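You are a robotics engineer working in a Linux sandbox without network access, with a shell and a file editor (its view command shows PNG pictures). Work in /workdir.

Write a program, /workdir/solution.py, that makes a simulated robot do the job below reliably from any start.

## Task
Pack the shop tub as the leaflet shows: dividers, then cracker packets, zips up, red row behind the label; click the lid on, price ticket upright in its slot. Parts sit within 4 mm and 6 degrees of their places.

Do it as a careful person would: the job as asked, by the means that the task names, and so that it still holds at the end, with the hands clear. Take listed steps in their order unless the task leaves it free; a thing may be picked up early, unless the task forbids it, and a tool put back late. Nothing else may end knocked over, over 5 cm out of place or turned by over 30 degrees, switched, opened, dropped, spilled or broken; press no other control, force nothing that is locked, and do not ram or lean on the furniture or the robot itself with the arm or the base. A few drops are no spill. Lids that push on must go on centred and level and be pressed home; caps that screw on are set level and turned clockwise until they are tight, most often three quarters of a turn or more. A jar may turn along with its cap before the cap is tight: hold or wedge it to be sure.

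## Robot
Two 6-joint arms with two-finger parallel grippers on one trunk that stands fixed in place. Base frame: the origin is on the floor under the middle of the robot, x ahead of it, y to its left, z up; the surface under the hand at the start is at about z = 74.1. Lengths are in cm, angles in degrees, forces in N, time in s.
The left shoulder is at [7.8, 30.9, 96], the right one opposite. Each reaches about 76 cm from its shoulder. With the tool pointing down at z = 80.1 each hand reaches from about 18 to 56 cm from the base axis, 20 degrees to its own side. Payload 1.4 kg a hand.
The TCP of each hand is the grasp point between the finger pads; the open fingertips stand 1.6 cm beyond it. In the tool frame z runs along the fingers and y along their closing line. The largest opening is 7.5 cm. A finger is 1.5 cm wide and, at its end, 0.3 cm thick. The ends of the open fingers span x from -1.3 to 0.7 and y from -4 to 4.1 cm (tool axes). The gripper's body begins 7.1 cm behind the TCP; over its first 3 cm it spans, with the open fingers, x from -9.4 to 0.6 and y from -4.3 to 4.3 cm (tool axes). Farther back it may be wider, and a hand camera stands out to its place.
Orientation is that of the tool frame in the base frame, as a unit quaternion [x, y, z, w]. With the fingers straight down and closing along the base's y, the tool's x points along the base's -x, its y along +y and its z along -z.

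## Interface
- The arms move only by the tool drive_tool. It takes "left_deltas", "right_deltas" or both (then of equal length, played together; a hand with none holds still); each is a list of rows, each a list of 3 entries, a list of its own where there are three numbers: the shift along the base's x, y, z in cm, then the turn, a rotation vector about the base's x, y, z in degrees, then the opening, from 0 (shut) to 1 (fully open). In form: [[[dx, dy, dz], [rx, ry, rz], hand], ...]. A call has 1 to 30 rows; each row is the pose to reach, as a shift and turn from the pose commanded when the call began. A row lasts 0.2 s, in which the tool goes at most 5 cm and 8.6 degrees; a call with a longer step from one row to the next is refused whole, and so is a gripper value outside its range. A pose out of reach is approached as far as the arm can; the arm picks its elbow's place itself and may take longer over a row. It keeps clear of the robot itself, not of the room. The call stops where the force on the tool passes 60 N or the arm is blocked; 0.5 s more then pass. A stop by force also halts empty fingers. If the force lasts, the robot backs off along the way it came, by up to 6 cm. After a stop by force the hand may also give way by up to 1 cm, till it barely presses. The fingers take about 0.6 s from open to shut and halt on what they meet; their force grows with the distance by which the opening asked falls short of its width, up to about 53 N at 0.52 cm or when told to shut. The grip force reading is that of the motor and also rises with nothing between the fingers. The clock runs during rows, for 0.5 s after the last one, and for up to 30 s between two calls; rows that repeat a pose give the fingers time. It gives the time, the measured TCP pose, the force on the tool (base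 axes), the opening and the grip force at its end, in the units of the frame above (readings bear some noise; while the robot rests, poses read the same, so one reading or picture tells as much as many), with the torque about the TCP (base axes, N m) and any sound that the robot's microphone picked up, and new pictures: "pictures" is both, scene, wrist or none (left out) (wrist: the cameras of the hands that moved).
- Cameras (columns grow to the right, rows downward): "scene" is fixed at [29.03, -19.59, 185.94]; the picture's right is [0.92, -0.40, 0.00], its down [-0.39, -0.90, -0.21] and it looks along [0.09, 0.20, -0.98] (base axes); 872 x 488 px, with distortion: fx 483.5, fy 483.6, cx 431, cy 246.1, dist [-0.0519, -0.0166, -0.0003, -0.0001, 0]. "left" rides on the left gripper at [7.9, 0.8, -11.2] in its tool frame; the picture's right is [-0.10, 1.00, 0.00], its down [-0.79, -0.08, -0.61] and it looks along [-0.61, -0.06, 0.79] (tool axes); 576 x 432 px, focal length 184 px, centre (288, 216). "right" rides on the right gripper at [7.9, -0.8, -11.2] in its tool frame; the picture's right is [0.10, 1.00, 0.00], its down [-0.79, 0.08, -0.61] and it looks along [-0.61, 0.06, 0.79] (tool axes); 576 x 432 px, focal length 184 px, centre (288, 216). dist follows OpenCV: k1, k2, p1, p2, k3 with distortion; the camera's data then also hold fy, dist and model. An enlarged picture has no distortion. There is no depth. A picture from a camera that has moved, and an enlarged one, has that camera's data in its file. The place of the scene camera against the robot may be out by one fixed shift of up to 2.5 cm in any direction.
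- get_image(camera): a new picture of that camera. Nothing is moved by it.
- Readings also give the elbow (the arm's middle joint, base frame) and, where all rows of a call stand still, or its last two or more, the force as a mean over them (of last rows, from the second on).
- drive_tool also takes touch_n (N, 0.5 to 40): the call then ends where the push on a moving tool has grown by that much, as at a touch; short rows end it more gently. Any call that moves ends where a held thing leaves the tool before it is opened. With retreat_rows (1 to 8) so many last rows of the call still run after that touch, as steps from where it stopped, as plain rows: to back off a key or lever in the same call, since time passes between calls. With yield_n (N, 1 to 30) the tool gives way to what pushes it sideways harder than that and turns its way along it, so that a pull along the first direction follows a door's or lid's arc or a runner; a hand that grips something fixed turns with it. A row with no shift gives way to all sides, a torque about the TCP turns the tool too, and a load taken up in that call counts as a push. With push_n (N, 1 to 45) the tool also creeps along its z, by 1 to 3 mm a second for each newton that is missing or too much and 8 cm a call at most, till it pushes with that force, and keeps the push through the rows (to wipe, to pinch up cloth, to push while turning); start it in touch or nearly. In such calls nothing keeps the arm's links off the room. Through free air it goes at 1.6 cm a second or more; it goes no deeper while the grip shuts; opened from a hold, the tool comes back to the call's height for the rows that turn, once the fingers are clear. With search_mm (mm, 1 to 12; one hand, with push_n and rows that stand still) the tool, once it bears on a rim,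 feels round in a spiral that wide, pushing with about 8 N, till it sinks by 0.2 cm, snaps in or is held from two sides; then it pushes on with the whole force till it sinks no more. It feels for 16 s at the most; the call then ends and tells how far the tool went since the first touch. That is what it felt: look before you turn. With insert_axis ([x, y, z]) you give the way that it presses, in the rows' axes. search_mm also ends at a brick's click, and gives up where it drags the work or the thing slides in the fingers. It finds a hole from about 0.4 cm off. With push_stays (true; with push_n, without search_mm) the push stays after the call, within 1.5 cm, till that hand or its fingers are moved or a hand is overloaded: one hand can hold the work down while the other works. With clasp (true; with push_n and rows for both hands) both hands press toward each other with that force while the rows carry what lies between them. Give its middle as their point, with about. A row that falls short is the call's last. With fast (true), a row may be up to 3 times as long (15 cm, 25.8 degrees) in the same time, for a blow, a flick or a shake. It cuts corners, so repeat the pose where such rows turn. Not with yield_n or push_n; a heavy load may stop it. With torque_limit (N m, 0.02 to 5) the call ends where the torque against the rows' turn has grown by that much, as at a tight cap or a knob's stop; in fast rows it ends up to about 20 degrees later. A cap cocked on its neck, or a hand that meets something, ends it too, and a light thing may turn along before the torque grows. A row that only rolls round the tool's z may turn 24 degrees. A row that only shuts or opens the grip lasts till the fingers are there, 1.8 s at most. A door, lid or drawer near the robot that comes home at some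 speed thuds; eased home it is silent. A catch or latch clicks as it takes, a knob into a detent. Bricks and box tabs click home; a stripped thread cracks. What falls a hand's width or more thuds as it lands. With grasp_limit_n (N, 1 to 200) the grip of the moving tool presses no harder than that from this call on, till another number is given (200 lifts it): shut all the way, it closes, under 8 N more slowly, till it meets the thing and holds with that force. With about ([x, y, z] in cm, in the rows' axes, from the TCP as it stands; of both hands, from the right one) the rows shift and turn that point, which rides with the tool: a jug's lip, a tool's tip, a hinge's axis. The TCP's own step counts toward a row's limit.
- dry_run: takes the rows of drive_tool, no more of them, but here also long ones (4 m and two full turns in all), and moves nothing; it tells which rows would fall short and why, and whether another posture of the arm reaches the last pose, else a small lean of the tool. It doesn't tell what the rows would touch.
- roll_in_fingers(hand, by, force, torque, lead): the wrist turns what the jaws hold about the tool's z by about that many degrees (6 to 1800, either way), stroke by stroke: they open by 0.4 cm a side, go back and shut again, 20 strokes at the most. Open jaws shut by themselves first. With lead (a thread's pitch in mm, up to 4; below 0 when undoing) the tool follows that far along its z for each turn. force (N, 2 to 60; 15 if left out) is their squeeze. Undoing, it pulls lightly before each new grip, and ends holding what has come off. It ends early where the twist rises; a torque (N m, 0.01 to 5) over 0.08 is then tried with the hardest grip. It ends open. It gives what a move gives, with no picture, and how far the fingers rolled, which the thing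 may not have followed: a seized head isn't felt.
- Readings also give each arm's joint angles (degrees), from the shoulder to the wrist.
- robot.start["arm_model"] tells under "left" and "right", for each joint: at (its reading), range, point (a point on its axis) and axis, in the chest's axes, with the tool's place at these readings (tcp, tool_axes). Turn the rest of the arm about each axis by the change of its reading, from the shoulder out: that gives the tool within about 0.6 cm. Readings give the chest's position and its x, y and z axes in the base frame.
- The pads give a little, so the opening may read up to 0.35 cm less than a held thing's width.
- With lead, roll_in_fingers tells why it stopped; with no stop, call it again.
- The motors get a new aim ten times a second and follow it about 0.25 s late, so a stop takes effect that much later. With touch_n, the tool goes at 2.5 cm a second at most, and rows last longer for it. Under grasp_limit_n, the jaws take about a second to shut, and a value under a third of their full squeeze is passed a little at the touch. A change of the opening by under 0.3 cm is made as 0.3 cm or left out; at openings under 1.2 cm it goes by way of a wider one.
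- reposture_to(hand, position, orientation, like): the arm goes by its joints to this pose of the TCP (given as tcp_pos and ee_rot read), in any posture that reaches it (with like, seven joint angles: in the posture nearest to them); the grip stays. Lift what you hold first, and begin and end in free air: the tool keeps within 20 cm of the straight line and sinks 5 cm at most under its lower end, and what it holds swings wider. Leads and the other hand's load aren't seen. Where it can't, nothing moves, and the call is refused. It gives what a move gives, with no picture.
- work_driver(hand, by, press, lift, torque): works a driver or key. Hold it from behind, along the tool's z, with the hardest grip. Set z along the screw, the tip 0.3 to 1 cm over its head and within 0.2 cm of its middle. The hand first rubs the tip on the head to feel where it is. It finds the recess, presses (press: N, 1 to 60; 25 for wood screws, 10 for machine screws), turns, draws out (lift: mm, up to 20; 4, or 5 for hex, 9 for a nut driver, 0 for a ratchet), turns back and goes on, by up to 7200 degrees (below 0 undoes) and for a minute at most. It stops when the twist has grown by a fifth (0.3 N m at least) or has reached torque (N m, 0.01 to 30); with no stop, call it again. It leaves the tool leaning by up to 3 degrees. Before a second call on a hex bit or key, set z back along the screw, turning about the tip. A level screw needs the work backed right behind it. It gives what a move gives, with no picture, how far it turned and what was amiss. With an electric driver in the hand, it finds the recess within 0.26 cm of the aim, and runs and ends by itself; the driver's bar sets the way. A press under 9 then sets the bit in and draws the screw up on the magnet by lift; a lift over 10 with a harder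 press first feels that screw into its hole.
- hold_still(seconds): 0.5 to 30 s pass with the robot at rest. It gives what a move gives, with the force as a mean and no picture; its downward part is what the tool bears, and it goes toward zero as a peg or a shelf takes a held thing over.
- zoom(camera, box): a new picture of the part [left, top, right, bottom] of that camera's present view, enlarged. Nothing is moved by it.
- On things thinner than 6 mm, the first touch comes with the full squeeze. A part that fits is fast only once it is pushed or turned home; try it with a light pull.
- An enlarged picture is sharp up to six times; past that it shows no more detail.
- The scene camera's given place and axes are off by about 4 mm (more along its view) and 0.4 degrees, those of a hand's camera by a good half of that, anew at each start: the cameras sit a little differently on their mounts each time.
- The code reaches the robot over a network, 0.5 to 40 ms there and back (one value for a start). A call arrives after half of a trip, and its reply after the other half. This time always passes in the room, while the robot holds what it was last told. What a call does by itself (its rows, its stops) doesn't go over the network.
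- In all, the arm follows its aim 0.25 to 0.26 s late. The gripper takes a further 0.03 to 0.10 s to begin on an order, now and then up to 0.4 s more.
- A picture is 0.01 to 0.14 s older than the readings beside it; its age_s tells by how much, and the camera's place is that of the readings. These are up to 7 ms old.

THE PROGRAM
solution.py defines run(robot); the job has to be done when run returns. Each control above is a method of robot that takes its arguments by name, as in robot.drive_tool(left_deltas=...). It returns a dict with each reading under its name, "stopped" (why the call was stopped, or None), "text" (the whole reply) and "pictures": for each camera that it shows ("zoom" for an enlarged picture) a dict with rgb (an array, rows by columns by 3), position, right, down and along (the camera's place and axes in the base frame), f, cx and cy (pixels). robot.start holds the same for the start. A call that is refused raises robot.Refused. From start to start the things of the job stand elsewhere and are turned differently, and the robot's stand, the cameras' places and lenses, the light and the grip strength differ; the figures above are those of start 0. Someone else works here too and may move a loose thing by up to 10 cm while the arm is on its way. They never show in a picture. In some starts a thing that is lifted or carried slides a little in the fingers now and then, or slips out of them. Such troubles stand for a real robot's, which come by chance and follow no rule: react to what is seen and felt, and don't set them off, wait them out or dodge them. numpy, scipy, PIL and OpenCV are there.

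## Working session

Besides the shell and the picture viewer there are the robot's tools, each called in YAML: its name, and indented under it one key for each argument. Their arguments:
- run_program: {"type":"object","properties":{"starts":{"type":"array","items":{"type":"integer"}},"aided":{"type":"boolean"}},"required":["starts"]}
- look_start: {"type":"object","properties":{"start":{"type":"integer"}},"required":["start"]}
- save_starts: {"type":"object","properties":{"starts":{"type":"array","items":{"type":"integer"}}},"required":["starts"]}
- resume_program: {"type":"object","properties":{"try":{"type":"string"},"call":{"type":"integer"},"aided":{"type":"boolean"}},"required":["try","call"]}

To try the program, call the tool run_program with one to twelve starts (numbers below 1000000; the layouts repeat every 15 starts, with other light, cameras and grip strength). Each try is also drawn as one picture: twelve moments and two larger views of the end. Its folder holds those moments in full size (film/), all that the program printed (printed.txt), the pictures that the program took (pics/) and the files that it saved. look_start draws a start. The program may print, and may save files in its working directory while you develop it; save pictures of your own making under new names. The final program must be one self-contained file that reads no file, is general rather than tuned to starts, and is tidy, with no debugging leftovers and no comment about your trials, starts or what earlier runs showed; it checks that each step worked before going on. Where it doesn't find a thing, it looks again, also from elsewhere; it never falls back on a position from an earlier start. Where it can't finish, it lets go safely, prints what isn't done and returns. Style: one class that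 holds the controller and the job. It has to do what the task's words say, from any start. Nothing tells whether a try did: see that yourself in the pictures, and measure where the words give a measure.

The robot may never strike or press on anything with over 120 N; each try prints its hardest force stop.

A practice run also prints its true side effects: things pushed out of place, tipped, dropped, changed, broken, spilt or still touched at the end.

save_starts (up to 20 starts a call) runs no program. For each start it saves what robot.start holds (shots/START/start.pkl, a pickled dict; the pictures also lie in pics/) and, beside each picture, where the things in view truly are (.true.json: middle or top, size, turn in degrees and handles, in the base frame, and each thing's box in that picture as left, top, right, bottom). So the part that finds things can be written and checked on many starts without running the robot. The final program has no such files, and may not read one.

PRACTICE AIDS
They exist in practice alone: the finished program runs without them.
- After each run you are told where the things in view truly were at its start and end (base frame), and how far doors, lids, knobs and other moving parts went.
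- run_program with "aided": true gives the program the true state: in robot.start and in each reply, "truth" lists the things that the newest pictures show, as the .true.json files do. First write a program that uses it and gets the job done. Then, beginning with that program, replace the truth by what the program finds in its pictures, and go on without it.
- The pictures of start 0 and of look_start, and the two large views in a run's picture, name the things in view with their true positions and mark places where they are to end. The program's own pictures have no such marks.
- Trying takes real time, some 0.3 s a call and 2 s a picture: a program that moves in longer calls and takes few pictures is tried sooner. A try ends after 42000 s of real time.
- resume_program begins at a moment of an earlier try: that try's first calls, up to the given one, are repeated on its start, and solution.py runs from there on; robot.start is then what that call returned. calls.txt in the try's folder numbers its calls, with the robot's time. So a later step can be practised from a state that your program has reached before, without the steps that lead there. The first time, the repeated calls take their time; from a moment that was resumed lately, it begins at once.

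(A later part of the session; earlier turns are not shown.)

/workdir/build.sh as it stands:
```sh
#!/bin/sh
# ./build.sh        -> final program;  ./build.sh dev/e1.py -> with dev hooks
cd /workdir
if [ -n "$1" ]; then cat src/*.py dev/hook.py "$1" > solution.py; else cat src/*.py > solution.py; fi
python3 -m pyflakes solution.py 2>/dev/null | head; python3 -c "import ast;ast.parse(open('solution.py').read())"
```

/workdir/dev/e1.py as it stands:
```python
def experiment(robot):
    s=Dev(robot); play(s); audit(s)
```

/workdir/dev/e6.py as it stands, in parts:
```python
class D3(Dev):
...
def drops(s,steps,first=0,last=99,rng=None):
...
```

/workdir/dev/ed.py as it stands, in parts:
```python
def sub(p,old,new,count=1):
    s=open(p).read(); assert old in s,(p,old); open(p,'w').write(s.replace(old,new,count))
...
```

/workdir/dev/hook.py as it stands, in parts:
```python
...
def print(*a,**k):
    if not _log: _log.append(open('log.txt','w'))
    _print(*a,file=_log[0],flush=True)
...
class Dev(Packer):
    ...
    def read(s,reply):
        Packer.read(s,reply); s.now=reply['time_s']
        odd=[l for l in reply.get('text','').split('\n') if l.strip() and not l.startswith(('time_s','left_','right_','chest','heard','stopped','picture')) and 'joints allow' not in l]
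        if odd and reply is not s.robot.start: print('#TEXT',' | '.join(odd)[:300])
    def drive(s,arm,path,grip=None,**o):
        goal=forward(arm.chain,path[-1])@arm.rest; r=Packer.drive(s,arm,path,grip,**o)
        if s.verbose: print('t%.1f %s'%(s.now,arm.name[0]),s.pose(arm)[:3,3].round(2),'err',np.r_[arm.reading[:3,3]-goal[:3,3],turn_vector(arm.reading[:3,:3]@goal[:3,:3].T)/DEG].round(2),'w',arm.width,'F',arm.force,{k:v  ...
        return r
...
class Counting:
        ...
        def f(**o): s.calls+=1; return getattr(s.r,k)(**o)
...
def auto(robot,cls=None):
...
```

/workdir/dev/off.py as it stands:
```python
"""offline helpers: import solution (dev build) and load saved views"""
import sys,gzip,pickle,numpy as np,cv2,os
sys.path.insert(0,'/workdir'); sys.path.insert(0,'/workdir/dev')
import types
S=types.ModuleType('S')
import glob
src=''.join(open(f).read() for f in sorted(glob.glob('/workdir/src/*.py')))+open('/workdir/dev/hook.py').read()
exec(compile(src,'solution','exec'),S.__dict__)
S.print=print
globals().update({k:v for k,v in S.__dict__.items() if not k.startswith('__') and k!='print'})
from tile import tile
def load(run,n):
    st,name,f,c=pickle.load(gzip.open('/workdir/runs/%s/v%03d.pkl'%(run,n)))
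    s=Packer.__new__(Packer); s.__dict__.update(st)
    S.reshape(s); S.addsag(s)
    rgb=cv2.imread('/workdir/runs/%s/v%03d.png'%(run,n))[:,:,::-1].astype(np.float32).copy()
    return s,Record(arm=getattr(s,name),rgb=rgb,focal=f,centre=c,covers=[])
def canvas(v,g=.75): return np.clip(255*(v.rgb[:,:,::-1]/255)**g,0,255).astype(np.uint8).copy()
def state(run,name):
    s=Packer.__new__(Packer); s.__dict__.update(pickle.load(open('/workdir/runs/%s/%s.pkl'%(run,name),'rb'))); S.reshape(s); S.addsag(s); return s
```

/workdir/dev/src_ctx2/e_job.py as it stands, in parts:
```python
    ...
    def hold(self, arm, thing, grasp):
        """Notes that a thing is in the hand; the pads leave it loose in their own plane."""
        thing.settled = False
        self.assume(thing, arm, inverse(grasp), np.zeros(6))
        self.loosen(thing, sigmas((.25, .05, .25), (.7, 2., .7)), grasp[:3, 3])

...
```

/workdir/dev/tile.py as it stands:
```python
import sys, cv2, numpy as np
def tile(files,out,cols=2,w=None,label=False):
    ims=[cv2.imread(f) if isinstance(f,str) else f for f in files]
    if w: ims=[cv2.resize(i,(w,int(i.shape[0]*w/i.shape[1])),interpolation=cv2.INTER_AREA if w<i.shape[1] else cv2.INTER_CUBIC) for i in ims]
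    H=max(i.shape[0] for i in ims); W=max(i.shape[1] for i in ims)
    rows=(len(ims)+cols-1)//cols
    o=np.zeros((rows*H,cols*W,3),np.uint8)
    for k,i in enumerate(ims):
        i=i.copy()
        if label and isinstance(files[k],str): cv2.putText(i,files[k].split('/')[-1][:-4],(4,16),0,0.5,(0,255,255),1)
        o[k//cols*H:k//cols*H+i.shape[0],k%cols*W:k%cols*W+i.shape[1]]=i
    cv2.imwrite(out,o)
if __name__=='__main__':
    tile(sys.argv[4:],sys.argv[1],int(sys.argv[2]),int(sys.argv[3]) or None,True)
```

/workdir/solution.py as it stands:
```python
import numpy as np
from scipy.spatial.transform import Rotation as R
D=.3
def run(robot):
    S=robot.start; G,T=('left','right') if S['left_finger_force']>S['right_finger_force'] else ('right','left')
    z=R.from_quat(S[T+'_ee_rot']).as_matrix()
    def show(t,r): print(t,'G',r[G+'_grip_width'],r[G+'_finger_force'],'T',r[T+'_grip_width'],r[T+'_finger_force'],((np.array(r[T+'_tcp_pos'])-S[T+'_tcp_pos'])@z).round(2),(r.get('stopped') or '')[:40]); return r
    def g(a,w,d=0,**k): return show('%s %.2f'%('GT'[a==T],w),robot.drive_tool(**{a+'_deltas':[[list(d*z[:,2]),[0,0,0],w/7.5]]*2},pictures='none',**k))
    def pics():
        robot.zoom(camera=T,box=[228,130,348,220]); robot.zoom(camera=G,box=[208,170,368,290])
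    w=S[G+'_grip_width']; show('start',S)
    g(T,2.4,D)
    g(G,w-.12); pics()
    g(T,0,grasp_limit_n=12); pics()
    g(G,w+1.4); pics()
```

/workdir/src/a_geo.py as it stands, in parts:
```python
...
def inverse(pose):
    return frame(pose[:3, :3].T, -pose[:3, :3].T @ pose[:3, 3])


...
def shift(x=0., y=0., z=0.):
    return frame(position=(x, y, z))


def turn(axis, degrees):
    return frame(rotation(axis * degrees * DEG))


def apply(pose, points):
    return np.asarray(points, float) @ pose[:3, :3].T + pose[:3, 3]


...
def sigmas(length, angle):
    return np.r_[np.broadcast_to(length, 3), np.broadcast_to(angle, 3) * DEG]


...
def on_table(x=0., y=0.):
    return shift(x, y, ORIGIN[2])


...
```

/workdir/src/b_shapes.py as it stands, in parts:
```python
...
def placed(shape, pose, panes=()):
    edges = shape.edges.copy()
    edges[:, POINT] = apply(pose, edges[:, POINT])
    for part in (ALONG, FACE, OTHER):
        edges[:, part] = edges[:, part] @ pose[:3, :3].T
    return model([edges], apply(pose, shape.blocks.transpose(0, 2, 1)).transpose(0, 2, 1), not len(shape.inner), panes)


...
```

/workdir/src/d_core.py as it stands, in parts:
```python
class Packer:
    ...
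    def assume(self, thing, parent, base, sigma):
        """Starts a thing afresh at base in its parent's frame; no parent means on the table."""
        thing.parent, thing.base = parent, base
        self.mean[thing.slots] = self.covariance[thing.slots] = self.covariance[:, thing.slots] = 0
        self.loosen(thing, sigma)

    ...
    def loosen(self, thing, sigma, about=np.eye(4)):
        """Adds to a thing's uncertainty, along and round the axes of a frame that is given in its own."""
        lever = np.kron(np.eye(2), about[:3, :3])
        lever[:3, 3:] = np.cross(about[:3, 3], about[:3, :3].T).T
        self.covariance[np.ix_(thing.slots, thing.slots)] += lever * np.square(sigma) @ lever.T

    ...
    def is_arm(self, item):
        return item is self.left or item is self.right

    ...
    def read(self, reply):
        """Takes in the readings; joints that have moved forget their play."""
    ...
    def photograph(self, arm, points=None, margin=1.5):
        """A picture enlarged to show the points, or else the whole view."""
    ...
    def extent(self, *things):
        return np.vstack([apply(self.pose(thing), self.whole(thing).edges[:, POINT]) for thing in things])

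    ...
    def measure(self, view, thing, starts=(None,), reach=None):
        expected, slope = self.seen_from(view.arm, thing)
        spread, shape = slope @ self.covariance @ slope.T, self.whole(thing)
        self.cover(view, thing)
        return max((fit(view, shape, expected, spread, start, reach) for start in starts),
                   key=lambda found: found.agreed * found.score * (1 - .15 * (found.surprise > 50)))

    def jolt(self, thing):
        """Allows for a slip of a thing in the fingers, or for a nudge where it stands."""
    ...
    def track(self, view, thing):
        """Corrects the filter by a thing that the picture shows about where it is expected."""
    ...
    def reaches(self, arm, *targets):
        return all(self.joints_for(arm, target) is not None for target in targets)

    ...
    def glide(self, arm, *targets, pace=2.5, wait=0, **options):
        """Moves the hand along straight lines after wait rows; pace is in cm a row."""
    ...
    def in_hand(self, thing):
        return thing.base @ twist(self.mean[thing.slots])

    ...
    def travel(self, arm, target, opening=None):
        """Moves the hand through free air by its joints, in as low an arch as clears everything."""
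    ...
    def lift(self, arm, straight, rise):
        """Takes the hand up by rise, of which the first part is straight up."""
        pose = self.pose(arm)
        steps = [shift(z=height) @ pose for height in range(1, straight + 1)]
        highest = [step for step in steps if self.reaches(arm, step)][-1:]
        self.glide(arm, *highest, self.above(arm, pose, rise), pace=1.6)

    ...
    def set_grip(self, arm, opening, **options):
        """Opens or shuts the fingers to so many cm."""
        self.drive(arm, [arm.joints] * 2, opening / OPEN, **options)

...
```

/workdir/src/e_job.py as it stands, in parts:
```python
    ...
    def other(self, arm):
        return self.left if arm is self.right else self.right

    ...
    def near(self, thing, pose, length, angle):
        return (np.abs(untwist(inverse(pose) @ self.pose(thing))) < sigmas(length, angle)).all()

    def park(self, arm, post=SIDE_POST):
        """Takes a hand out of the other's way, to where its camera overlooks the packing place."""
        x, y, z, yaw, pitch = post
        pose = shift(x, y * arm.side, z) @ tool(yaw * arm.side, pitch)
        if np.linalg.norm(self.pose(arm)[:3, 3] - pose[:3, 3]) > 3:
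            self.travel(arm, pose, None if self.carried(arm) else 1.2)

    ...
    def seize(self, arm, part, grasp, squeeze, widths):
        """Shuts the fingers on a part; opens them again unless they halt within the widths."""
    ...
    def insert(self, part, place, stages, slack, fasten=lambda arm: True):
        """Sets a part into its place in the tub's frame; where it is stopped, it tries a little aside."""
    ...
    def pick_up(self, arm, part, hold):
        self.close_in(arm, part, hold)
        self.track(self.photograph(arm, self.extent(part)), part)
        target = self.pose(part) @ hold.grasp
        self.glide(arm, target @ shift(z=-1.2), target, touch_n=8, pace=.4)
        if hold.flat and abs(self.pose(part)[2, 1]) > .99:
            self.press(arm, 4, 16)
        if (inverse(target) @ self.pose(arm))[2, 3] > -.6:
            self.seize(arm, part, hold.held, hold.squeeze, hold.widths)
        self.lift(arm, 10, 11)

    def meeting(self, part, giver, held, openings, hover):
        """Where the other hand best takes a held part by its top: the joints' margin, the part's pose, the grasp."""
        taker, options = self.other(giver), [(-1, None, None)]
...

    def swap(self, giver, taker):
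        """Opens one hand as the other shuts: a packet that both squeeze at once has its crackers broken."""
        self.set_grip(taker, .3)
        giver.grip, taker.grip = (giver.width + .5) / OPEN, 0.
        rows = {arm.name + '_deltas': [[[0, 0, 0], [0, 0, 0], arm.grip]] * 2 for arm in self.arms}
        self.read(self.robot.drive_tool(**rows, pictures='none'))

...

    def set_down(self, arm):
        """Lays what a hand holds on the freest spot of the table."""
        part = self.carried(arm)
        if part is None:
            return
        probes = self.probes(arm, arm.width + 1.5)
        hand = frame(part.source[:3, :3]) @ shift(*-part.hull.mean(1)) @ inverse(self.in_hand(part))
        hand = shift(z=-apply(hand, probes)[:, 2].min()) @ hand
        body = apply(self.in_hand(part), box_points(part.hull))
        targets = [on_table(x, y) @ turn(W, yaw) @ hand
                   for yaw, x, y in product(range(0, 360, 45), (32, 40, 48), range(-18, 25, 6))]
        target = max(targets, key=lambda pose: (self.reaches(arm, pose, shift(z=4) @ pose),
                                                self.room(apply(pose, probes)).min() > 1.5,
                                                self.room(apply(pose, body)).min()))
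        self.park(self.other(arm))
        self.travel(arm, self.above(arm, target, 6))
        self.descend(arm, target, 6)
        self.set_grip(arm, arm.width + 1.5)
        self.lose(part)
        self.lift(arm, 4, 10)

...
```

View /tmp/a.png

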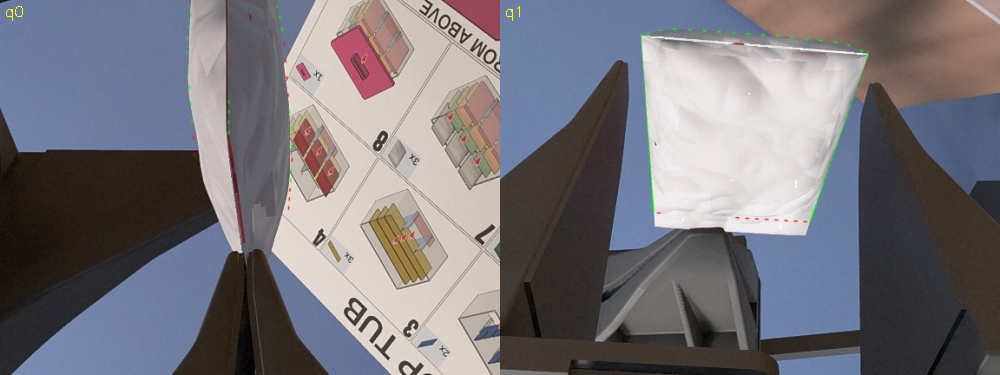

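```bash
cd /workdir/dev && cat > sq4.py <<'E'
from off import *
CASES=[('093_start161',148),('093_start165',265),('093_start167',149),('093_start167',199),('093_start175',239),('093_start165',212),('093_start167',116)]
for run,first in CASES[int(sys.argv[1])::2]:
    line=''
    for n in (first,first+2,first+4):
        for flip in (0,1):
            s,v=load(run,n); part=next(t for t in s.things if s.is_arm(t.parent)); w=part.parent.width/(1+s.mean[0])
            if w>4: part.shape=placed(part.shapes[1],np.diag([w/5.45,1,1,1]))
            s.assume(part,part.parent,s.in_hand(part)@shift(z=4.1)@turn(V,180*flip)@shift(z=-4.1),np.zeros(6)); s.loosen(part,sigmas(.4,4),shift(z=4.1))
            s.track(v,part); f=s.measure(v,part); line+=' %.2f/%.0f'%(f.score,f.agreed)
        line+=' |'
    print(run,first,line,flush=True)
E
(python3 sq4.py 0 > /tmp/s0 & python3 sq4.py 1 > /tmp/s1; wait); cat /tmp/s0 /tmp/s1; cd ..; grep -n "def fit_all" -A42 src/c_vision.py
```

```text
093_start161 148  0.91/68 0.92/56 | 0.81/35 0.34/20 | 0.55/30 0.27/16 |
093_start167 149  0.90/78 0.72/55 | 0.76/36 0.54/32 | 0.63/26 0.19/10 |
093_start175 239  0.63/44 0.48/35 | 0.67/25 0.18/9 | 0.61/25 0.27/14 |
093_start167 116  0.68/35 0.69/44 | 0.81/40 0.59/25 | 0.74/43 0.70/41 |
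093_start165 265  1.00/72 0.72/56 | 0.45/20 0.15/7 | 0.57/24 0.09/4 |
093_start167 199  0.80/70 0.59/45 | 0.15/7 0.13/7 | 0.18/9 0.17/9 |
093_start165 212  0.63/18 0.74/30 | 0.74/40 0.56/31 | 0.77/43 0.60/28 |
292:def fit_all(views, points, shape, pose):
293-    """Fits a model to points on its skin and to views, the fullest first; a merit of 1 is a clear find."""
294-    def fullness(view):
295-        return np.linalg.det(np.cov(project(view, apply(inverse(view.eye) @ pose, shape.edges[:, POINT])).T))
296-
297-    for size in (1., .7, .45, .3):
298-        spread, agreed, shown = np.diag(sigmas(.6 * size, 6 * size) ** 2), 0., 15. * len(views)
299-        pose, spread, covered = fit_skin(points, pose, spread, .2 + size / 3)
300-        for view in sorted(views, key=fullness, reverse=True):
301-            found = fit(view, shape, inverse(view.eye) @ pose, spread)
302-            pose, spread = view.eye @ found.pose, np.linalg.inv(np.linalg.inv(spread) + found.information)
303-            spread += np.diag(sigmas(.07, .25) ** 2)
304-            agreed, shown = agreed + found.agreed, shown + found.shown
305-    return Record(pose=pose, merit=1.4 * agreed / shown + covered / 400)
```

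```bash
cd /workdir && rm -rf src_bak10 && cp -r src src_bak13 && cat dev/ed.py && python3 - <<'E'
import sys; sys.path.insert(0,'dev')
p='src/e_job.py'; t=open(p).read()
a=t.index('    def swap(self'); b=t.index('    def set_down(self')
t=t[:a]+'''    def home_in(self, arm, part, grasp):
        """Brings a hand onto a part in the other one, by its own camera alone; tells whether it saw the part."""
        self.travel(arm, self.pose(part) @ grasp @ shift(z=-8), part.opening)
        self.loosen(part, sigmas(.4, 2), shift(*part.hull.mean(1)))
        away, seen = -np.sign(apply(inverse(self.pose(arm)) @ self.pose(part.parent), -10 * W)[1]), 0
        for aside, back in ((10, 8), (5, 7), (0, 5), (0, 2.5)):
            with suppress(OutOfReach):
                self.glide(arm, self.pose(part) @ grasp @ shift(0, away * aside, -back), pace=1.)
                seen += self.track(self.photograph(arm, self.extent(part), 2.), part)
        if seen > 1:
            self.glide(arm, *(self.pose(part) @ grasp @ shift(z=-back) for back in (2, 0)), pace=.6)
        return seen > 1

    def feel_zip(self, arm, part):
        """Tells whether the open fingers are at a held packet's zip; if not, the packet is the other way up."""
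        giver = part.parent
        self.set_grip(giver, giver.width - .12)  # left shut, it would crush the packet as that gives
        self.set_grip(arm, .6, grasp_limit_n=2)
        if arm.width < .8:
            return True
        self.set_grip(arm, part.opening)
        self.assume(part, giver, self.in_hand(part) @ shift(z=PACKET.height) @ turn(V, 180), sigmas(.3, 2))
        part.grasp = inverse(part.base)
        return False

    def hand_over(self, part, hover):
        """Passes a part to the other hand, which takes it by its top; tells whether that worked."""
        giver, taker = part.parent, self.other(part.parent)
        for _ in range(5):
            width = giver.width
            _, pose, grasp = self.meeting(part, giver, inverse(self.in_hand(part)), [width], hover)
            if pose is None:
                break
            self.park(taker)
            self.travel(giver, pose @ inverse(self.in_hand(part)))
            self.track(self.photograph(giver, self.extent(part), 4.), part)
            if not self.near(part, pose, 2, 15):
                continue
            taken = (self.home_in(taker, part, grasp) and (not part.wrinkled or self.feel_zip(taker, part))
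                     and self.seize(taker, part, grasp, part.squeeze, (part.widths[0], .8)))
            if taken:
                self.set_grip(giver, width + 1.4)
            free = giver if taken else taker
            self.glide(free, self.pose(free) @ shift(z=-7), pace=1.)
            if taken:
                part.source = on_table(*pose[:2, 3])
                return True
            self.jolt(part)
        return False

'''+t[b:]
old='''            self.seize(arm, part, hold.held, hold.squeeze, hold.widths)
        self.lift(arm, 10, 11)
'''
new='''            self.seize(arm, part, hold.held, hold.squeeze, hold.widths)
        self.lift(arm, 10, 11)
        if part.parent is arm and part.wrinkled and arm.width > PACKET.width:  # squeezed narrower by its seams
            part.shape = placed(part.shape, np.diag([arm.width / 5.45 / (1 + self.mean[self.scale[0]]), 1, 1, 1]))
'''
assert old in t; t=t.replace(old,new); open(p,'w').write(t)
E
grep -n "class \|OutOfReach" src/*.py
```

```text
def sub(p,old,new,count=1):
    s=open(p).read(); assert old in s,(p,old); open(p,'w').write(s.replace(old,new,count))
def between(p,a,b,new):
    s=open(p).read(); i=s.index(a); j=s.index(b,i); open(p,'w').write(s[:i]+new+s[j:])
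A,B,C,D,E=('/workdir/src/%s.py'%n for n in ('a_geo','b_shapes','c_vision','d_core','e_job'))
src/d_core.py:3:class Packer:
src/e_job.py:161:                raise OutOfReach('the %s is out of reach' % stand.name)
src/e_job.py:238:            raise OutOfReach('the tub is out of reach')
src/e_job.py:251:            with suppress(OutOfReach):
src/e_job.py:328:                with suppress(OutOfReach):
src/e_job.py:594:                with suppress(OutOfReach):
src/e_job.py:684:            with suppress(OutOfReach):
src/z_end.py:3:class Setback(Exception):
src/z_end.py:7:class OutOfReach(Setback):
src/z_end.py:11:class Slipped(Setback):
```

```bash
cd /workdir && python3 - <<'E'
import sys; sys.path.insert(0,'dev')
from ed import *
sub(E,'''            with suppress(OutOfReach):
                self.glide(arm, self.pose(part) @ grasp @ shift(0, away * aside, -back), pace=1.)
''','''            target = self.pose(part) @ grasp @ shift(0, away * aside, -back)
            if self.reaches(arm, target):
                self.glide(arm, target, pace=1.)
''')
sub('dev/hook.py',"'w',arm.width,'F'","'w',arm.width,'g',getattr(arm,'gf',0),'F'")
sub('dev/hook.py',"s.now=reply['time_s']\n","s.now=reply['time_s']\n        for a in s.arms: a.gf=reply[a.name+'_finger_force']\n")
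E
cat > dev/e7.py <<'E'
E
sed '/^def experiment/,$d' dev/e6.py > dev/e7.py; cat >> dev/e7.py <<'E'
class D4(D3):
    skip=True
    def hunt(s,part):
        if s.skip: s.skip=False
        else: D3.hunt(s,part)
def experiment(robot):
    s=auto(robot,D4); s.when=None; s.skip=s.resumed.startswith('hunted'); drops(s,[],s.step,s.step,np.random.default_rng(0))
E
./build.sh dev/e7.py; grep -H "SAVED hunted" runs/093_start{161,165,167,175}/log.txt | sed 's/runs.//; s/.log.txt:SAVED//'
```

```text
093_start161 hunted286 t 527.6 call 286
093_start161 hunted340 t 685.1 call 340
093_start161 hunted587 t 1101.2 call 587
093_start161 hunted717 t 1345.6 call 717
093_start165 hunted468 t 832.7 call 468
093_start165 hunted617 t 1138.8 call 617
093_start167 hunted257 t 484.0 call 257
093_start167 hunted346 t 733.2 call 346
093_start167 hunted432 t 935.9 call 432
093_start167 hunted485 t 1082.1 call 485
093_start167 hunted581 t 1301.5 call 581
093_start167 hunted628 t 1425.3 call 628
093_start175 hunted387 t 715.0 call 387
093_start175 hunted431 t 840.4 call 431
093_start175 hunted476 t 969.4 call 476
093_start175 hunted520 t 1092.8 call 520
093_start175 hunted574 t 1236.9 call 574
```

resume_program:
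  try: "093_start161"
  call: 340
  aided: true

```text
start 161: the program ran to its end; ended at 800 s after 68 calls; force stops 0; side effects: none; picture: runs/102_start161/film.png
truly, at the start (base frame, cm): shop tub middle [54.2, 1.6, 77.8], turned -74.0 degrees; red cracker packet middle [50.9, -23.7, 77.8], turned -105.0 degrees; red cracker packet middle [61.6, -19.6, 77.8], turned -105.0 degrees; red cracker packet middle [44.8, -28.9, 77.8], turned -105.0 degrees; orange cracker packet middle [48.1, -16.1, 77.8], turned -105.0 degrees; orange cracker packet middle [58.3, -32.4, 77.8], turned -105.0 degrees; orange cracker packet middle [55.4, -24.9, 77.8], turned -105.0 degrees; green cracker packet middle [57.1, -18.5, 77.8], turned -105.0 degrees; green cracker packet middle [46.4, -22.5, 77.8], turned -105.0 degrees; green cracker packet middle [53.8, -31.3, 77.8], turned -105.0 degrees; white cracker packet middle [60.0, -26.0, 77.8], turned -105.0 degrees; white cracker packet middle [52.6, -17.3, 77.8], turned -105.0 degrees; white cracker packet middle [49.3, -30.1, 77.8], turned -105.0 degrees; short divider middle [36.8, 26.3, 76.3], turned -71.0 degrees; short divider middle [39.1, 27.0, 76.3], turned -71.0 degrees; long divider middle [41.4, 27.8, 76.3], turned -71.0 degrees
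truly, at the end (base frame, cm): shop tub middle [37.8, -0.5, 77.8], turned -90.0 degrees; red cracker packet middle [33.6, -0.5, 77.6], turned -90.0 degrees; red cracker packet middle [33.6, 5.4, 77.6], turned -90.0 degrees; red cracker packet middle [33.6, -6.7, 77.6], turned -90.0 degrees; orange cracker packet middle [48.3, -16.1, 77.8], turned -105.0 degrees; orange cracker packet middle [58.4, -32.5, 77.8], turned -105.0 degrees; orange cracker packet middle [55.6, -24.9, 77.8], turned -105.0 degrees; green cracker packet middle [57.3, -18.5, 77.8], turned -105.0 degrees; green cracker packet middle [46.6, -22.5, 77.8], turned -105.0 degrees; green cracker packet middle [53.9, -31.3, 77.8], turned -105.0 degrees; white cracker packet middle [60.1, -26.1, 77.8], turned -105.0 degrees; white cracker packet middle [52.8, -17.3, 77.8], turned -105.0 degrees; white cracker packet middle [49.4, -30.1, 77.8], turned -105.0 degrees; short divider middle [37.9, -3.4, 76.1], turned 0.0 degrees; short divider middle [37.8, 2.5, 76.1], turned 0.0 degrees; long divider middle [40.7, -0.4, 76.1], turned -90.0 degrees
resume (np.float64(0.0), '093_start161', 'hunted340')

AUDIT pac12 35.41 y15 t0; div3 0.17 y0 t0;
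real 177 s
```

resume_program:
  try: "093_start167"
  call: 346
  aided: true

```text
start 167: the program ran to its end; ended at 823 s after 52 calls; force stops 0; side effects: none; picture: runs/103_start167/film.png
truly, at the start (base frame, cm): shop tub middle [53.9, -7.1, 79.5], turned -110.0 degrees; red cracker packet middle [47.9, -34.3, 79.5], turned -65.0 degrees; red cracker packet middle [53.6, -24.0, 79.5], turned -65.0 degrees; red cracker packet middle [46.5, -42.4, 79.5], turned -65.0 degrees; orange cracker packet middle [40.7, -30.2, 79.5], turned -65.0 degrees; orange cracker packet middle [59.4, -36.3, 79.5], turned -65.0 degrees; orange cracker packet middle [52.2, -32.2, 79.5], turned -65.0 degrees; green cracker packet middle [49.3, -26.1, 79.5], turned -65.0 degrees; green cracker packet middle [43.6, -36.3, 79.5], turned -65.0 degrees; green cracker packet middle [55.1, -38.3, 79.5], turned -65.0 degrees; white cracker packet middle [56.5, -30.2, 79.5], turned -65.0 degrees; white cracker packet middle [45.0, -28.1, 79.5], turned -65.0 degrees; white cracker packet middle [50.8, -40.4, 79.5], turned -65.0 degrees; short divider middle [48.8, 22.9, 78.0], turned -97.0 degrees; short divider middle [51.2, 22.6, 78.0], turned -97.0 degrees; long divider middle [53.7, 22.3, 78.0], turned -97.0 degrees
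truly, at the end (base frame, cm): shop tub middle [37.6, -1.4, 79.5], turned -91.0 degrees; red cracker packet middle [47.9, -34.3, 79.5], turned -65.0 degrees; red cracker packet middle [53.6, -24.0, 79.5], turned -65.0 degrees; red cracker packet middle [33.2, -7.4, 79.4], turned 89.0 degrees; orange cracker packet middle [40.7, -30.2, 79.5], turned -65.0 degrees; orange cracker packet middle [59.4, -36.3, 79.5], turned -65.0 degrees; orange cracker packet middle [52.2, -32.2, 79.5], turned -65.0 degrees; green cracker packet middle [49.3, -26.1, 79.5], turned -65.0 degrees; green cracker packet middle [43.6, -36.3, 79.5], turned -65.0 degrees; green cracker packet middle [55.1, -38.3, 79.5], turned -65.0 degrees; white cracker packet middle [56.5, -30.2, 79.5], turned -65.0 degrees; white cracker packet middle [45.0, -28.1, 79.5], turned -65.0 degrees; white cracker packet middle [50.8, -40.4, 79.5], turned -65.0 degrees; short divider middle [37.5, -4.4, 77.8], turned -1.0 degrees; short divider middle [37.6, 1.7, 77.8], turned -1.0 degrees; long divider middle [40.4, -1.4, 77.8], turned -91.0 degrees
resume (np.float64(0.0), '093_start167', 'hunted346')

AUDIT pac12 37.55 y26 t0; div3 0.18 y0 t0;
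real 134 s
```

resume_program:
  try: "093_start167"
  call: 257
  aided: true

```text
start 167: the program ran to its end; ended at 790 s after 136 calls; force stops 0; side effects: shop bag red broken; picture: runs/104_start167/film.png
truly, at the start (base frame, cm): shop tub middle [53.9, -7.1, 79.5], turned -110.0 degrees; red cracker packet middle [47.9, -34.3, 79.5], turned -65.0 degrees; red cracker packet middle [53.6, -24.0, 79.5], turned -65.0 degrees; red cracker packet middle [46.5, -42.4, 79.5], turned -65.0 degrees; orange cracker packet middle [40.7, -30.2, 79.5], turned -65.0 degrees; orange cracker packet middle [59.4, -36.3, 79.5], turned -65.0 degrees; orange cracker packet middle [52.2, -32.2, 79.5], turned -65.0 degrees; green cracker packet middle [49.3, -26.1, 79.5], turned -65.0 degrees; green cracker packet middle [43.6, -36.3, 79.5], turned -65.0 degrees; green cracker packet middle [55.1, -38.3, 79.5], turned -65.0 degrees; white cracker packet middle [56.5, -30.2, 79.5], turned -65.0 degrees; white cracker packet middle [45.0, -28.1, 79.5], turned -65.0 degrees; white cracker packet middle [50.8, -40.4, 79.5], turned -65.0 degrees; short divider middle [48.8, 22.9, 78.0], turned -97.0 degrees; short divider middle [51.2, 22.6, 78.0], turned -97.0 degrees; long divider middle [53.7, 22.3, 78.0], turned -97.0 degrees
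truly, at the end (base frame, cm): shop tub middle [37.6, -1.4, 79.5], turned -90.0 degrees; red cracker packet middle [47.9, -34.3, 79.5], turned -65.0 degrees; red cracker packet middle [53.6, -24.0, 79.5], turned -65.0 degrees; red cracker packet middle [33.4, -7.5, 79.4], turned 92.0 degrees; orange cracker packet middle [40.7, -30.2, 79.5], turned -65.0 degrees; orange cracker packet middle [59.4, -36.3, 79.5], turned -65.0 degrees; orange cracker packet middle [52.2, -32.2, 79.5], turned -65.0 degrees; green cracker packet middle [49.3, -26.1, 79.5], turned -65.0 degrees; green cracker packet middle [43.6, -36.3, 79.5], turned -65.0 degrees; green cracker packet middle [55.1, -38.3, 79.5], turned -65.0 degrees; white cracker packet middle [56.5, -30.2, 79.5], turned -65.0 degrees; white cracker packet middle [45.0, -28.1, 79.5], turned -65.0 degrees; white cracker packet middle [50.8, -40.4, 79.5], turned -65.0 degrees; short divider middle [37.6, -4.4, 77.8], turned 0.0 degrees; short divider middle [37.6, 1.7, 77.8], turned 0.0 degrees; long divider middle [40.5, -1.4, 77.8], turned -91.0 degrees
resume (np.float64(0.0), '093_start167', 'hunted257')

AUDIT pac12 37.46 y25 t0; div3 0.17 y1 t0;
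real 418 s
```

```bash
cd /workdir && cat > dev/ho.sh <<'E'
#!/bin/sh
# hand-over digest
for r in "$@"; do echo "== $r"; grep -E "^(t[0-9]|  v.* (packet|divider|ticket)|SET|SLIP|# made)" /workdir/runs/$r/log.txt | sed -E 's/ err \[[^]]*\]//; s/ F \[[^]]*\]//; s/stopped in row.*/STOP/; s/ +/ /g; s/ f [0-9]+$//; s/[{}'"'"']//g; s/ thud//g; s/ (red|green|white|orange) packet//; s/^(t[0-9.]+ [lr]) \[[^]]*\]/\1/' | awk '/^t/{k=$2; if(w[k]!=$4){w[k]=$4; printf "%s; ",$0}; next} {print "\n"$0}' | grep -v '^$' | cut -c1-${W:-260}; done
E
sh dev/ho.sh 102_start161 103_start167 104_start167
```

```text
== 102_start161
t693.5 r w 1.2 g 0.1; t699.5 l w 6.38 g 0.0; 
 v145 l track ok sc 0.91 n 81 sur 0.2 d [ 0.07 -0.06 -0.01 -0.36 0.13 0.07]
 v146 l track ok sc 0.91 n 82 sur 0.1 d [-0.01 0.03 0.01 -0.2 -0.02 0.12]
 v147 l track ok sc 0.83 n 74 sur 0.3 d [ 0.03 0.02 0.01 -0.19 -0.03 0.04]
t709.9 l w 4.87 g 3.2 grasp_limit_n: 4; t712.0 l w 4.86 g 3.7; t723.7 l w 4.87 g 3.5; 
 v148 l track ok sc 0.93 n 70 sur 0.3 d [ 0.01 -0.08 0.1 0.39 -0.1 -0.5 ]
t730.8 r w 2.4 g 0.1; 
 v149 r JOLT ok sc 0.76 n 53 sur 0.7 d [ 0.21 0.59 -0.08 1.39 -0.84 -0.44]
 v150 r track ok sc 0.78 n 46 sur 1.2 d [ 0.17 -0.25 -0.07 -0.29 -0.21 0.01]
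 v151 r track ok sc 0.75 n 39 sur 0.5 d [-0.11 -0.18 -0.05 -0.13 0.07 0.05]
 v152 r track ok sc 0.59 n 31 sur 0.1 d [ 0. -0.08 -0.01 -0.09 -0.02 0.03]
t745.1 l w 4.86 g 3.7; t747.0 r w 0.6 g 0.0 grasp_limit_n: 2; t748.6 r w 0.08 g 26.8 grasp_limit_n: 12; t749.7 l w 6.25 g 0.0; t761.6 l w 2.54 g 0.0; t767.2 l w 0.25 g 28.3 grasp_limit_n: 30; t770.0 l w 2.65 g 0.1; t776.2 l w 1.25 g 0.1; 
 v156 l track ok sc 0.67 n 35 sur 0.2 d [ 0.16 0.01 0.09 0.01 -0.24 -0.14]
 v157 l track ok sc 0.80 n 40 sur 0.1 d [ 0.01 0.01 -0. 0.09 0.18 -0.18]
 v158 r track ok sc 0.70 n 36 sur 0.0 d [ 0.01 -0. -0. -0.02 -0.01 0.04]
 v159 l track ok sc 0.80 n 40 sur 0.0 d [-0. -0.01 -0.01 -0.01 0.11 0.05]
 v160 r track ok sc 0.73 n 37 sur 0.0 d [-0. 0. -0. 0.01 0.03 0.05]
t796.9 r w 0.97 g 0.0; 
== 103_start167
t747.5 r w 6.3 g 0.1 ; 
 v146 r track ok sc 0.91 n 82 sur 0.1 d [-0.07 0. 0.01 -0.05 -0.05 -0.03]
 v147 r track ok sc 0.92 n 82 sur 0.2 d [-0.03 -0.01 0.04 -0.1 0.03 0.04]
 v148 r track ok sc 0.80 n 72 sur 0.1 d [-0. -0.03 0.03 -0.02 0.04 -0.02]
t758.4 r w 4.8 g 4.1 grasp_limit_n: 4 ; 
 v149 r track ok sc 0.92 n 79 sur 0.3 d [ 0.02 -0.09 -0. -0.14 -0.49 0.47]
t773.5 l w 2.42 g 0.1 ; 
 v150 l track ok sc 0.90 n 50 sur 1.5 d [-0.17 0.54 -0.16 0.97 1.19 0.21]
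 v151 l track ok sc 0.80 n 44 sur 0.9 d [-0.1 -0.21 -0.05 -0.19 0.18 0.03]
 v152 l track ok sc 0.57 n 23 sur 0.6 d [ 0.06 -0.19 -0.06 -0.1 0.04 -0.03]
 v153 l track ok sc 0.59 n 29 sur 0.2 d [ 0.04 -0.08 0.02 -0.09 -0.05 -0.04]
t789.6 l w 0.65 g 0.0 grasp_limit_n: 2 ; t791.3 l w 0.08 g 20.9 grasp_limit_n: 12 ; t792.3 r w 6.18 g 0.1 ; t798.4 r w 1.28 g 0.0 ; t805.3 l w 0.07 g 20.7 ; 
 v154 r track ok sc 0.67 n 48 sur 0.7 d [-0.53 0.1 -0.01 0.63 1.77 0.23]
 v155 r track ok sc 0.79 n 57 sur 0.7 d [-0.03 -0.08 -0.09 -0.33 -0.28 -0.25]
 v156 l track ok sc 0.83 n 41 sur 0.2 d [ 0.02 -0.03 0.02 -0.11 -0.09 -0.02]
t820.1 l w 0.95 g 0.1 ; 
== 104_start167
t506.6 r w 1.2 g 0.1 ; t509.4 l w 2.78 g 0.0 ; 
 v113 l track FAIL sc 0.47 n 29 sur 0.0 d [ 0.01 0.01 0.02 -0.06 0.05 -0.04]
 v114 l JOLT ok sc 0.70 n 39 sur 0.7 d [ 0.15 0. 0.13 -0.25 0.64 -1.71]
 v115 l track ok sc 0.69 n 40 sur 0.5 d [-0.03 0.1 0.02 -0.19 -0.03 -0.07]
t521.4 l w 1.93 g 1.7 grasp_limit_n: 2 ; 
 v116 l JOLT ok sc 0.74 n 33 sur 0.6 d [ 0.13 0. -0.21 -3.42 -1.33 -3.68]
t539.8 r w 2.4 g 0.1 ; 
 v117 r JOLT ok sc 0.61 n 31 sur 0.3 d [-0.11 0.24 0.13 1.01 2.08 -0.38]
 v118 r track FAIL sc 0.43 n 21 sur 0.1 d [-0.08 -0.04 0.04 -0.02 0.16 -0.02]
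 v119 r JOLT ok sc 0.83 n 44 sur 0.4 d [ 0.07 -0.14 -0.08 0.95 -2.29 1.42]
 v120 r track ok sc 0.83 n 44 sur 0.1 d [ 0.04 -0.04 -0.03 -0.03 -0.82 0.06]
t555.7 r w 0.6 g 0.2 grasp_limit_n: 2 ; t556.8 r w 0.0 g 11.7 grasp_limit_n: 12 ; t558.0 l w 3.34 g 0.0; t566.6 l w 1.13 g 0.1; 
 v121 l track FAIL sc 0.13 n 8 sur 0.1 d [-0.13 -0. -0.05 -0.04 0.52 0.06]
 v122 l track FAIL sc 0.13 n 7 sur 0.0 d [-0.04 0.05 -0.05 0.34 0.26 -0.12]
 v123 r track FAIL sc 0.38 n 17 sur 0.1 d [ 0.01 -0.2 -0.01 -1.18 -0.03 0.5 ]
 v124 l track FAIL sc 0.17 n 10 sur 0.0 d [-0.07 -0.06 -0.02 -0.42 0.12 -0.21]
 v125 r track FAIL sc 0.47 n 24 sur 0.1 d [ 0.18 -0.1 -0.07 0.28 -0.53 0.02]
 v126 l track FAIL sc 0.24 n 14 sur 0.3 d [-0.05 -0.13 0.05 -1.21 -1. -2.45]
 v127 r track FAIL sc 0.47 n 22 sur 0.5 d [ 0.65 -0. -0.2 2.06 -2.06 -0.86]
SLIP at step 7 t 577.4 [43.98 3.6 74. 0. ]
t588.9 r w 7.5 g 0.0; 
# made out v 135 [55.9 -3.1 75. ] yaw -131 tilt 90 M 1.63 flip 1.63 next 0.00 32s
# made out v 141 [55.8 -3.3 75.5] yaw 48 tilt 88 M 1.30 flip 1.30 next 0.00 23s
t706.3 r w 6.3 g 0.1; 
 v142 r JOLT ok sc 0.93 n 84 sur 1.3 d [ 0.26 -0.2 0.03 2.11 0.83 -0.25]
 v143 r track ok sc 0.90 n 80 sur 1.2 d [ 0.01 -0.02 0.09 0.83 -0.06 0.64]
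 v144 r track ok sc 0.76 n 69 sur 0.2 d [-0.02 -0.08 0.01 0.1 0.07 0.01]
t717.4 r w 4.74 g 5.1 grasp_limit_n: 4; t719.6 r w 4.73 g 4.0; t734.4 r w 4.74 g 4.2; 
 v145 r JOLT ok sc 0.74 n 67 sur 1.6 d [-0.22 0.17 0.1 -1.3 0.28 -5.39]
t739.8 l w 2.42 g 0.0; 
 v146 l JOLT ok sc 0.87 n 68 sur 2.7 d [ 0.4 -0.69 -0.13 -0.15 -1.2 8.65]
 v147 l track ok sc 0.54 n 32 sur 0.6 d [-0.04 0.23 -0.08 0. -0.13 0.16]
 v148 l JOLT ok sc 0.55 n 26 sur 0.2 d [ 0.03 0.23 -0.02 0.74 0.01 -0.01]
 v149 l track FAIL sc 0.49 n 22 sur 0.1 d [ 0.01 -0.06 -0.01 -0.05 0. 0.09]
t754.2 r w 4.73 g 3.8; t756.1 l w 0.65 g 0.0 grasp_limit_n: 2; t757.9 l w 0.07 g 20.4 grasp_limit_n: 12; t758.8 r w 6.14 g 0.1; t766.8 r w 1.24 g 0.0; 
 v150 r track ok sc 0.75 n 53 sur 1.4 d [ 0.26 -0.08 -0.01 -0.77 0.78 0.14]
 v151 r track ok sc 0.81 n 58 sur 0.1 d [-0.01 0.03 -0.01 0.12 0.06 -0.04]
 v152 l JOLT ok sc 0.62 n 32 sur 0.1 d [-0.11 0.06 -0.05 0.24 0.53 -0.03]
t786.8 l w 0.94 g 0.0; 
```

```bash
cd /workdir/runs && python3 ../dev/tile.py /tmp/a.png 4 380 102_start161/o149.jpg 103_start167/o150.jpg 104_start167/o117.jpg 104_start167/o118.jpg 104_start167/o112.jpg 104_start167/o141.jpg 104_start167/o145.jpg 104_start167/o146.jpg; grep drive_tool 104_start167/calls.txt | grep -E " (71[5-9]|75[0-9])\.[0-9]"; cd ..; cp solution.py /tmp/sol_e7.py; cat > solution.py <<'E'
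def run(robot):
    r=robot.hold_still(seconds=.5); print(r['left_grip_width'],r['right_grip_width'],r['left_finger_force'],r['right_finger_force'])
E
cp solution.py dev/null.py
```

```text
350 715.7 s drive_tool
351 717.4 s drive_tool
352 719.6 s drive_tool
364 750.6 s drive_tool
366 753.3 s drive_tool
367 754.2 s drive_tool
368 756.1 s drive_tool
369 757.9 s drive_tool
370 758.8 s drive_tool[ WARN:0@0.017] global loadsave.cpp:275 findDecoder imread_('104_start167/o112.jpg'): can't open/read file: check file path/integrity
Traceback (most recent call last):
  File "/workdir/runs/../dev/tile.py", line 14, in <module>
    tile(sys.argv[4:],sys.argv[1],int(sys.argv[2]),int(sys.argv[3]) or None,True)
    ~~~~^^^^^^^^^^^^^^^^^^^^^^^^^^^^^^^^^^^^^^^^^^^^^^^^^^^^^^^^^^^^^^^^^^^^^^^^^
  File "/workdir/runs/../dev/tile.py", line 4, in tile
    if w: ims=[cv2.resize(i,(w,int(i.shape[0]*w/i.shape[1])),interpolation=cv2.INTER_AREA if w<i.shape[1] else cv2.INTER_CUBIC) for i in ims]
                                   ^^^^^^^
AttributeError: 'NoneType' object has no attribute 'shape'
```

View /tmp/a.png

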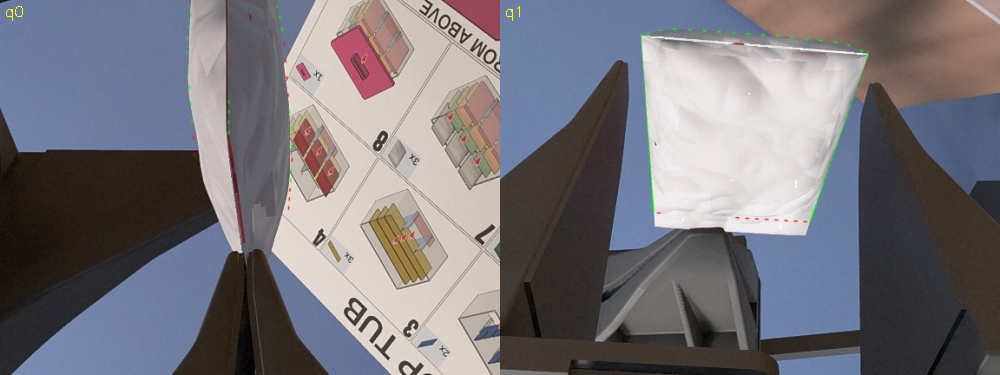

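```bash
cd /workdir/runs && python3 ../dev/tile.py /tmp/a.png 4 380 102_start161/o149.jpg 103_start167/o150.jpg 104_start167/o117.jpg 104_start167/o118.jpg 104_start167/o114.jpg 104_start167/o141.jpg 104_start167/o145.jpg 104_start167/o146.jpg
```

```text
(no output)
```

View /tmp/a.png

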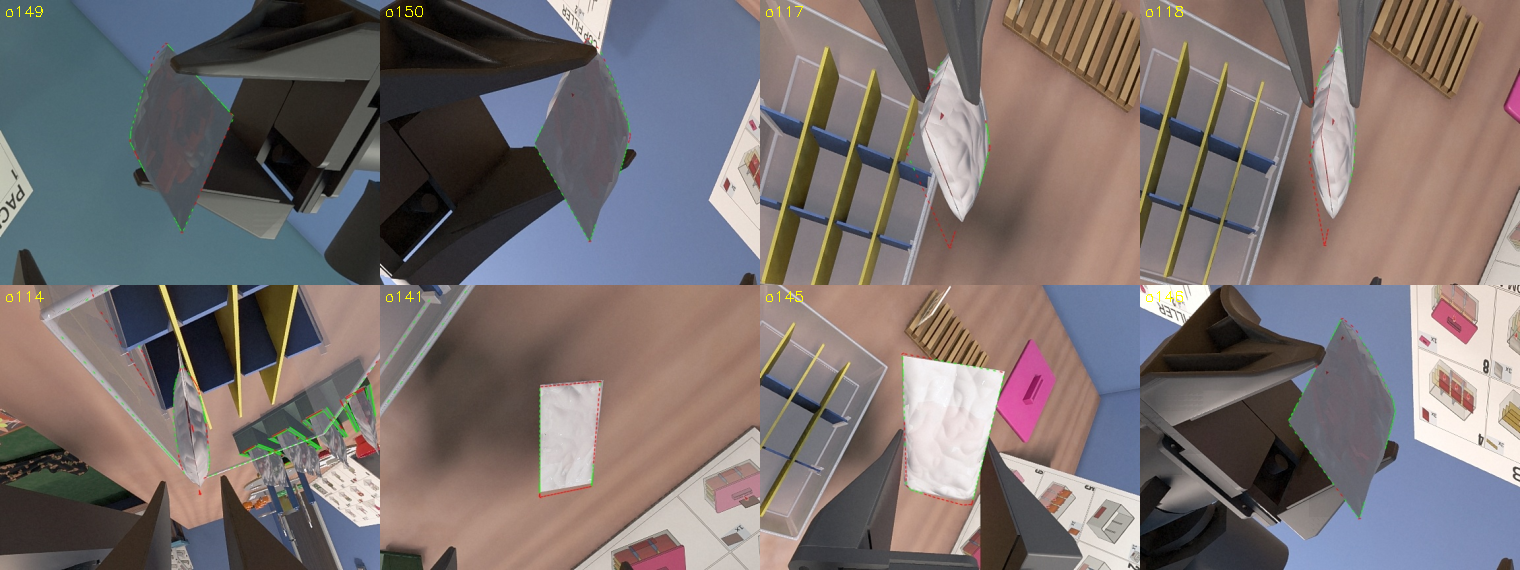

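resume_program:
  try: "104_start167"
  call: 366

```text
start 167: the program ran to its end; ended at 754 s after 1 calls; force stops 0; side effects: shop bag red is still touched; picture: runs/105_start167/film.png
truly, at the start (base frame, cm): shop tub middle [53.9, -7.1, 79.5], turned -110.0 degrees; red cracker packet middle [47.9, -34.3, 79.5], turned -65.0 degrees; red cracker packet middle [53.6, -24.0, 79.5], turned -65.0 degrees; red cracker packet middle [46.5, -42.4, 79.5], turned -65.0 degrees; orange cracker packet middle [40.7, -30.2, 79.5], turned -65.0 degrees; orange cracker packet middle [59.4, -36.3, 79.5], turned -65.0 degrees; orange cracker packet middle [52.2, -32.2, 79.5], turned -65.0 degrees; green cracker packet middle [49.3, -26.1, 79.5], turned -65.0 degrees; green cracker packet middle [43.6, -36.3, 79.5], turned -65.0 degrees; green cracker packet middle [55.1, -38.3, 79.5], turned -65.0 degrees; white cracker packet middle [56.5, -30.2, 79.5], turned -65.0 degrees; white cracker packet middle [45.0, -28.1, 79.5], turned -65.0 degrees; white cracker packet middle [50.8, -40.4, 79.5], turned -65.0 degrees; short divider middle [48.8, 22.9, 78.0], turned -97.0 degrees; short divider middle [51.2, 22.6, 78.0], turned -97.0 degrees; long divider middle [53.7, 22.3, 78.0], turned -97.0 degrees
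truly, at the end (base frame, cm): shop tub middle [37.6, -1.4, 79.5], turned -90.0 degrees; red cracker packet middle [47.9, -34.3, 79.5], turned -65.0 degrees; red cracker packet middle [53.6, -24.0, 79.5], turned -65.0 degrees; red cracker packet middle [44.9, -0.4, 97.5], turned -165.0 degrees; orange cracker packet middle [40.7, -30.2, 79.5], turned -65.0 degrees; orange cracker packet middle [59.4, -36.3, 79.5], turned -65.0 degrees; orange cracker packet middle [52.2, -32.2, 79.5], turned -65.0 degrees; green cracker packet middle [49.3, -26.1, 79.5], turned -65.0 degrees; green cracker packet middle [43.6, -36.3, 79.5], turned -65.0 degrees; green cracker packet middle [55.1, -38.3, 79.5], turned -65.0 degrees; white cracker packet middle [56.5, -30.2, 79.5], turned -65.0 degrees; white cracker packet middle [45.0, -28.1, 79.5], turned -65.0 degrees; white cracker packet middle [50.8, -40.4, 79.5], turned -65.0 degrees; short divider middle [37.6, -4.4, 77.8], turned 0.0 degrees; short divider middle [37.6, 1.7, 77.8], turned 0.0 degrees; long divider middle [40.5, -1.4, 77.8], turned -91.0 degrees
2.42 4.73 0.1 4.4
```

```bash
cd /workdir && cat > solution.py <<'E'
def run(robot):
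    S=robot.start; G,T=('left','right') if S['left_finger_force']>S['right_finger_force'] else ('right','left')
    def show(t,r): print(t,'G',r[G+'_grip_width'],r[G+'_finger_force'],'T',r[T+'_grip_width'],r[T+'_finger_force'],r[T+'_wrist_force'],(r.get('stopped') or '')[:40],r.get('heard')); return r
    def g(a,w,**k): return show('%s %.2f'%('GT'[a==T],w),robot.drive_tool(**{a+'_deltas':[[[0,0,0],[0,0,0],w/7.5]]*2},pictures='none',**k))
    w=S[G+'_grip_width']; show('start',S)
    g(G,w-.12)
    g(T,.6,grasp_limit_n=2)
    g(T,0,grasp_limit_n=12)
    g(T,0)
E
```

```text
(no output)
```

resume_program:
  try: "104_start167"
  call: 366

```text
start 167: the program ran to its end; ended at 759 s after 4 calls; force stops 0; side effects: shop bag red broken; shop bag red is still touched; picture: runs/106_start167/film.png
truly, at the start (base frame, cm): shop tub middle [53.9, -7.1, 79.5], turned -110.0 degrees; red cracker packet middle [47.9, -34.3, 79.5], turned -65.0 degrees; red cracker packet middle [53.6, -24.0, 79.5], turned -65.0 degrees; red cracker packet middle [46.5, -42.4, 79.5], turned -65.0 degrees; orange cracker packet middle [40.7, -30.2, 79.5], turned -65.0 degrees; orange cracker packet middle [59.4, -36.3, 79.5], turned -65.0 degrees; orange cracker packet middle [52.2, -32.2, 79.5], turned -65.0 degrees; green cracker packet middle [49.3, -26.1, 79.5], turned -65.0 degrees; green cracker packet middle [43.6, -36.3, 79.5], turned -65.0 degrees; green cracker packet middle [55.1, -38.3, 79.5], turned -65.0 degrees; white cracker packet middle [56.5, -30.2, 79.5], turned -65.0 degrees; white cracker packet middle [45.0, -28.1, 79.5], turned -65.0 degrees; white cracker packet middle [50.8, -40.4, 79.5], turned -65.0 degrees; short divider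 middle [48.8, 22.9, 78.0], turned -97.0 degrees; short divider middle [51.2, 22.6, 78.0], turned -97.0 degrees; long divider middle [53.7, 22.3, 78.0], turned -97.0 degrees
truly, at the end (base frame, cm): shop tub middle [37.6, -1.4, 79.5], turned -90.0 degrees; red cracker packet middle [47.9, -34.3, 79.5], turned -65.0 degrees; red cracker packet middle [53.6, -24.0, 79.5], turned -65.0 degrees; red cracker packet middle [44.9, -0.4, 97.5], turned -164.0 degrees; orange cracker packet middle [40.7, -30.2, 79.5], turned -65.0 degrees; orange cracker packet middle [59.4, -36.3, 79.5], turned -65.0 degrees; orange cracker packet middle [52.2, -32.2, 79.5], turned -65.0 degrees; green cracker packet middle [49.3, -26.1, 79.5], turned -65.0 degrees; green cracker packet middle [55.1, -38.3, 79.5], turned -65.0 degrees; white cracker packet middle [56.5, -30.2, 79.5], turned -65.0 degrees; white cracker packet middle [45.0, -28.1, 79.5], turned -65.0 degrees; white cracker packet middle [50.8, -40.4, 79.5], turned -65.0 degrees; short divider middle [37.6, -4.4, 77.8], turned 0.0 degrees; short divider middle [37.6, 1.7, 77.8], turned 0.0 degrees; long divider middle [40.5, -1.4, 77.8], turned -91.0 degrees; long divider middle [37.6, -1.4, 77.8], turned -91.0 degrees
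start G 4.73 3.6 T 2.42 0.0 [-0.3, -0.2, -0.9]  None
G 4.61 G 4.73 4.4 T 2.42 0.1 [-0.4, -0.5, 0.8]  None
T 0.60 G 4.73 3.8 T 0.65 0.0 [-0.4, 0.0, -0.8]  None
T 0.00 G 4.93 6.5 T 0.07 20.5 [-0.3, -0.5, 0.6]  None
T 0.00 G 4.94 6.7 T 0.07 20.8 [0.5, -0.5, 0.5]  None
```

```bash
cd /workdir && python3 - <<'E'
t=open('solution.py').read(); t=t[:t.index('    g(G,w-.12)')]; open('dev/grip_head.py','w').write(t)
open('solution.py','w').write(t+'''    g(T,.6,grasp_limit_n=2)
    g(G,0,grasp_limit_n=2)
    g(G,0)
    g(G,0,grasp_limit_n=1)
    g(G,0)
    show('wait',robot.hold_still(seconds=2))
    g(T,0,grasp_limit_n=12)
    g(T,0)
''')
E
```

```text
(no output)
```

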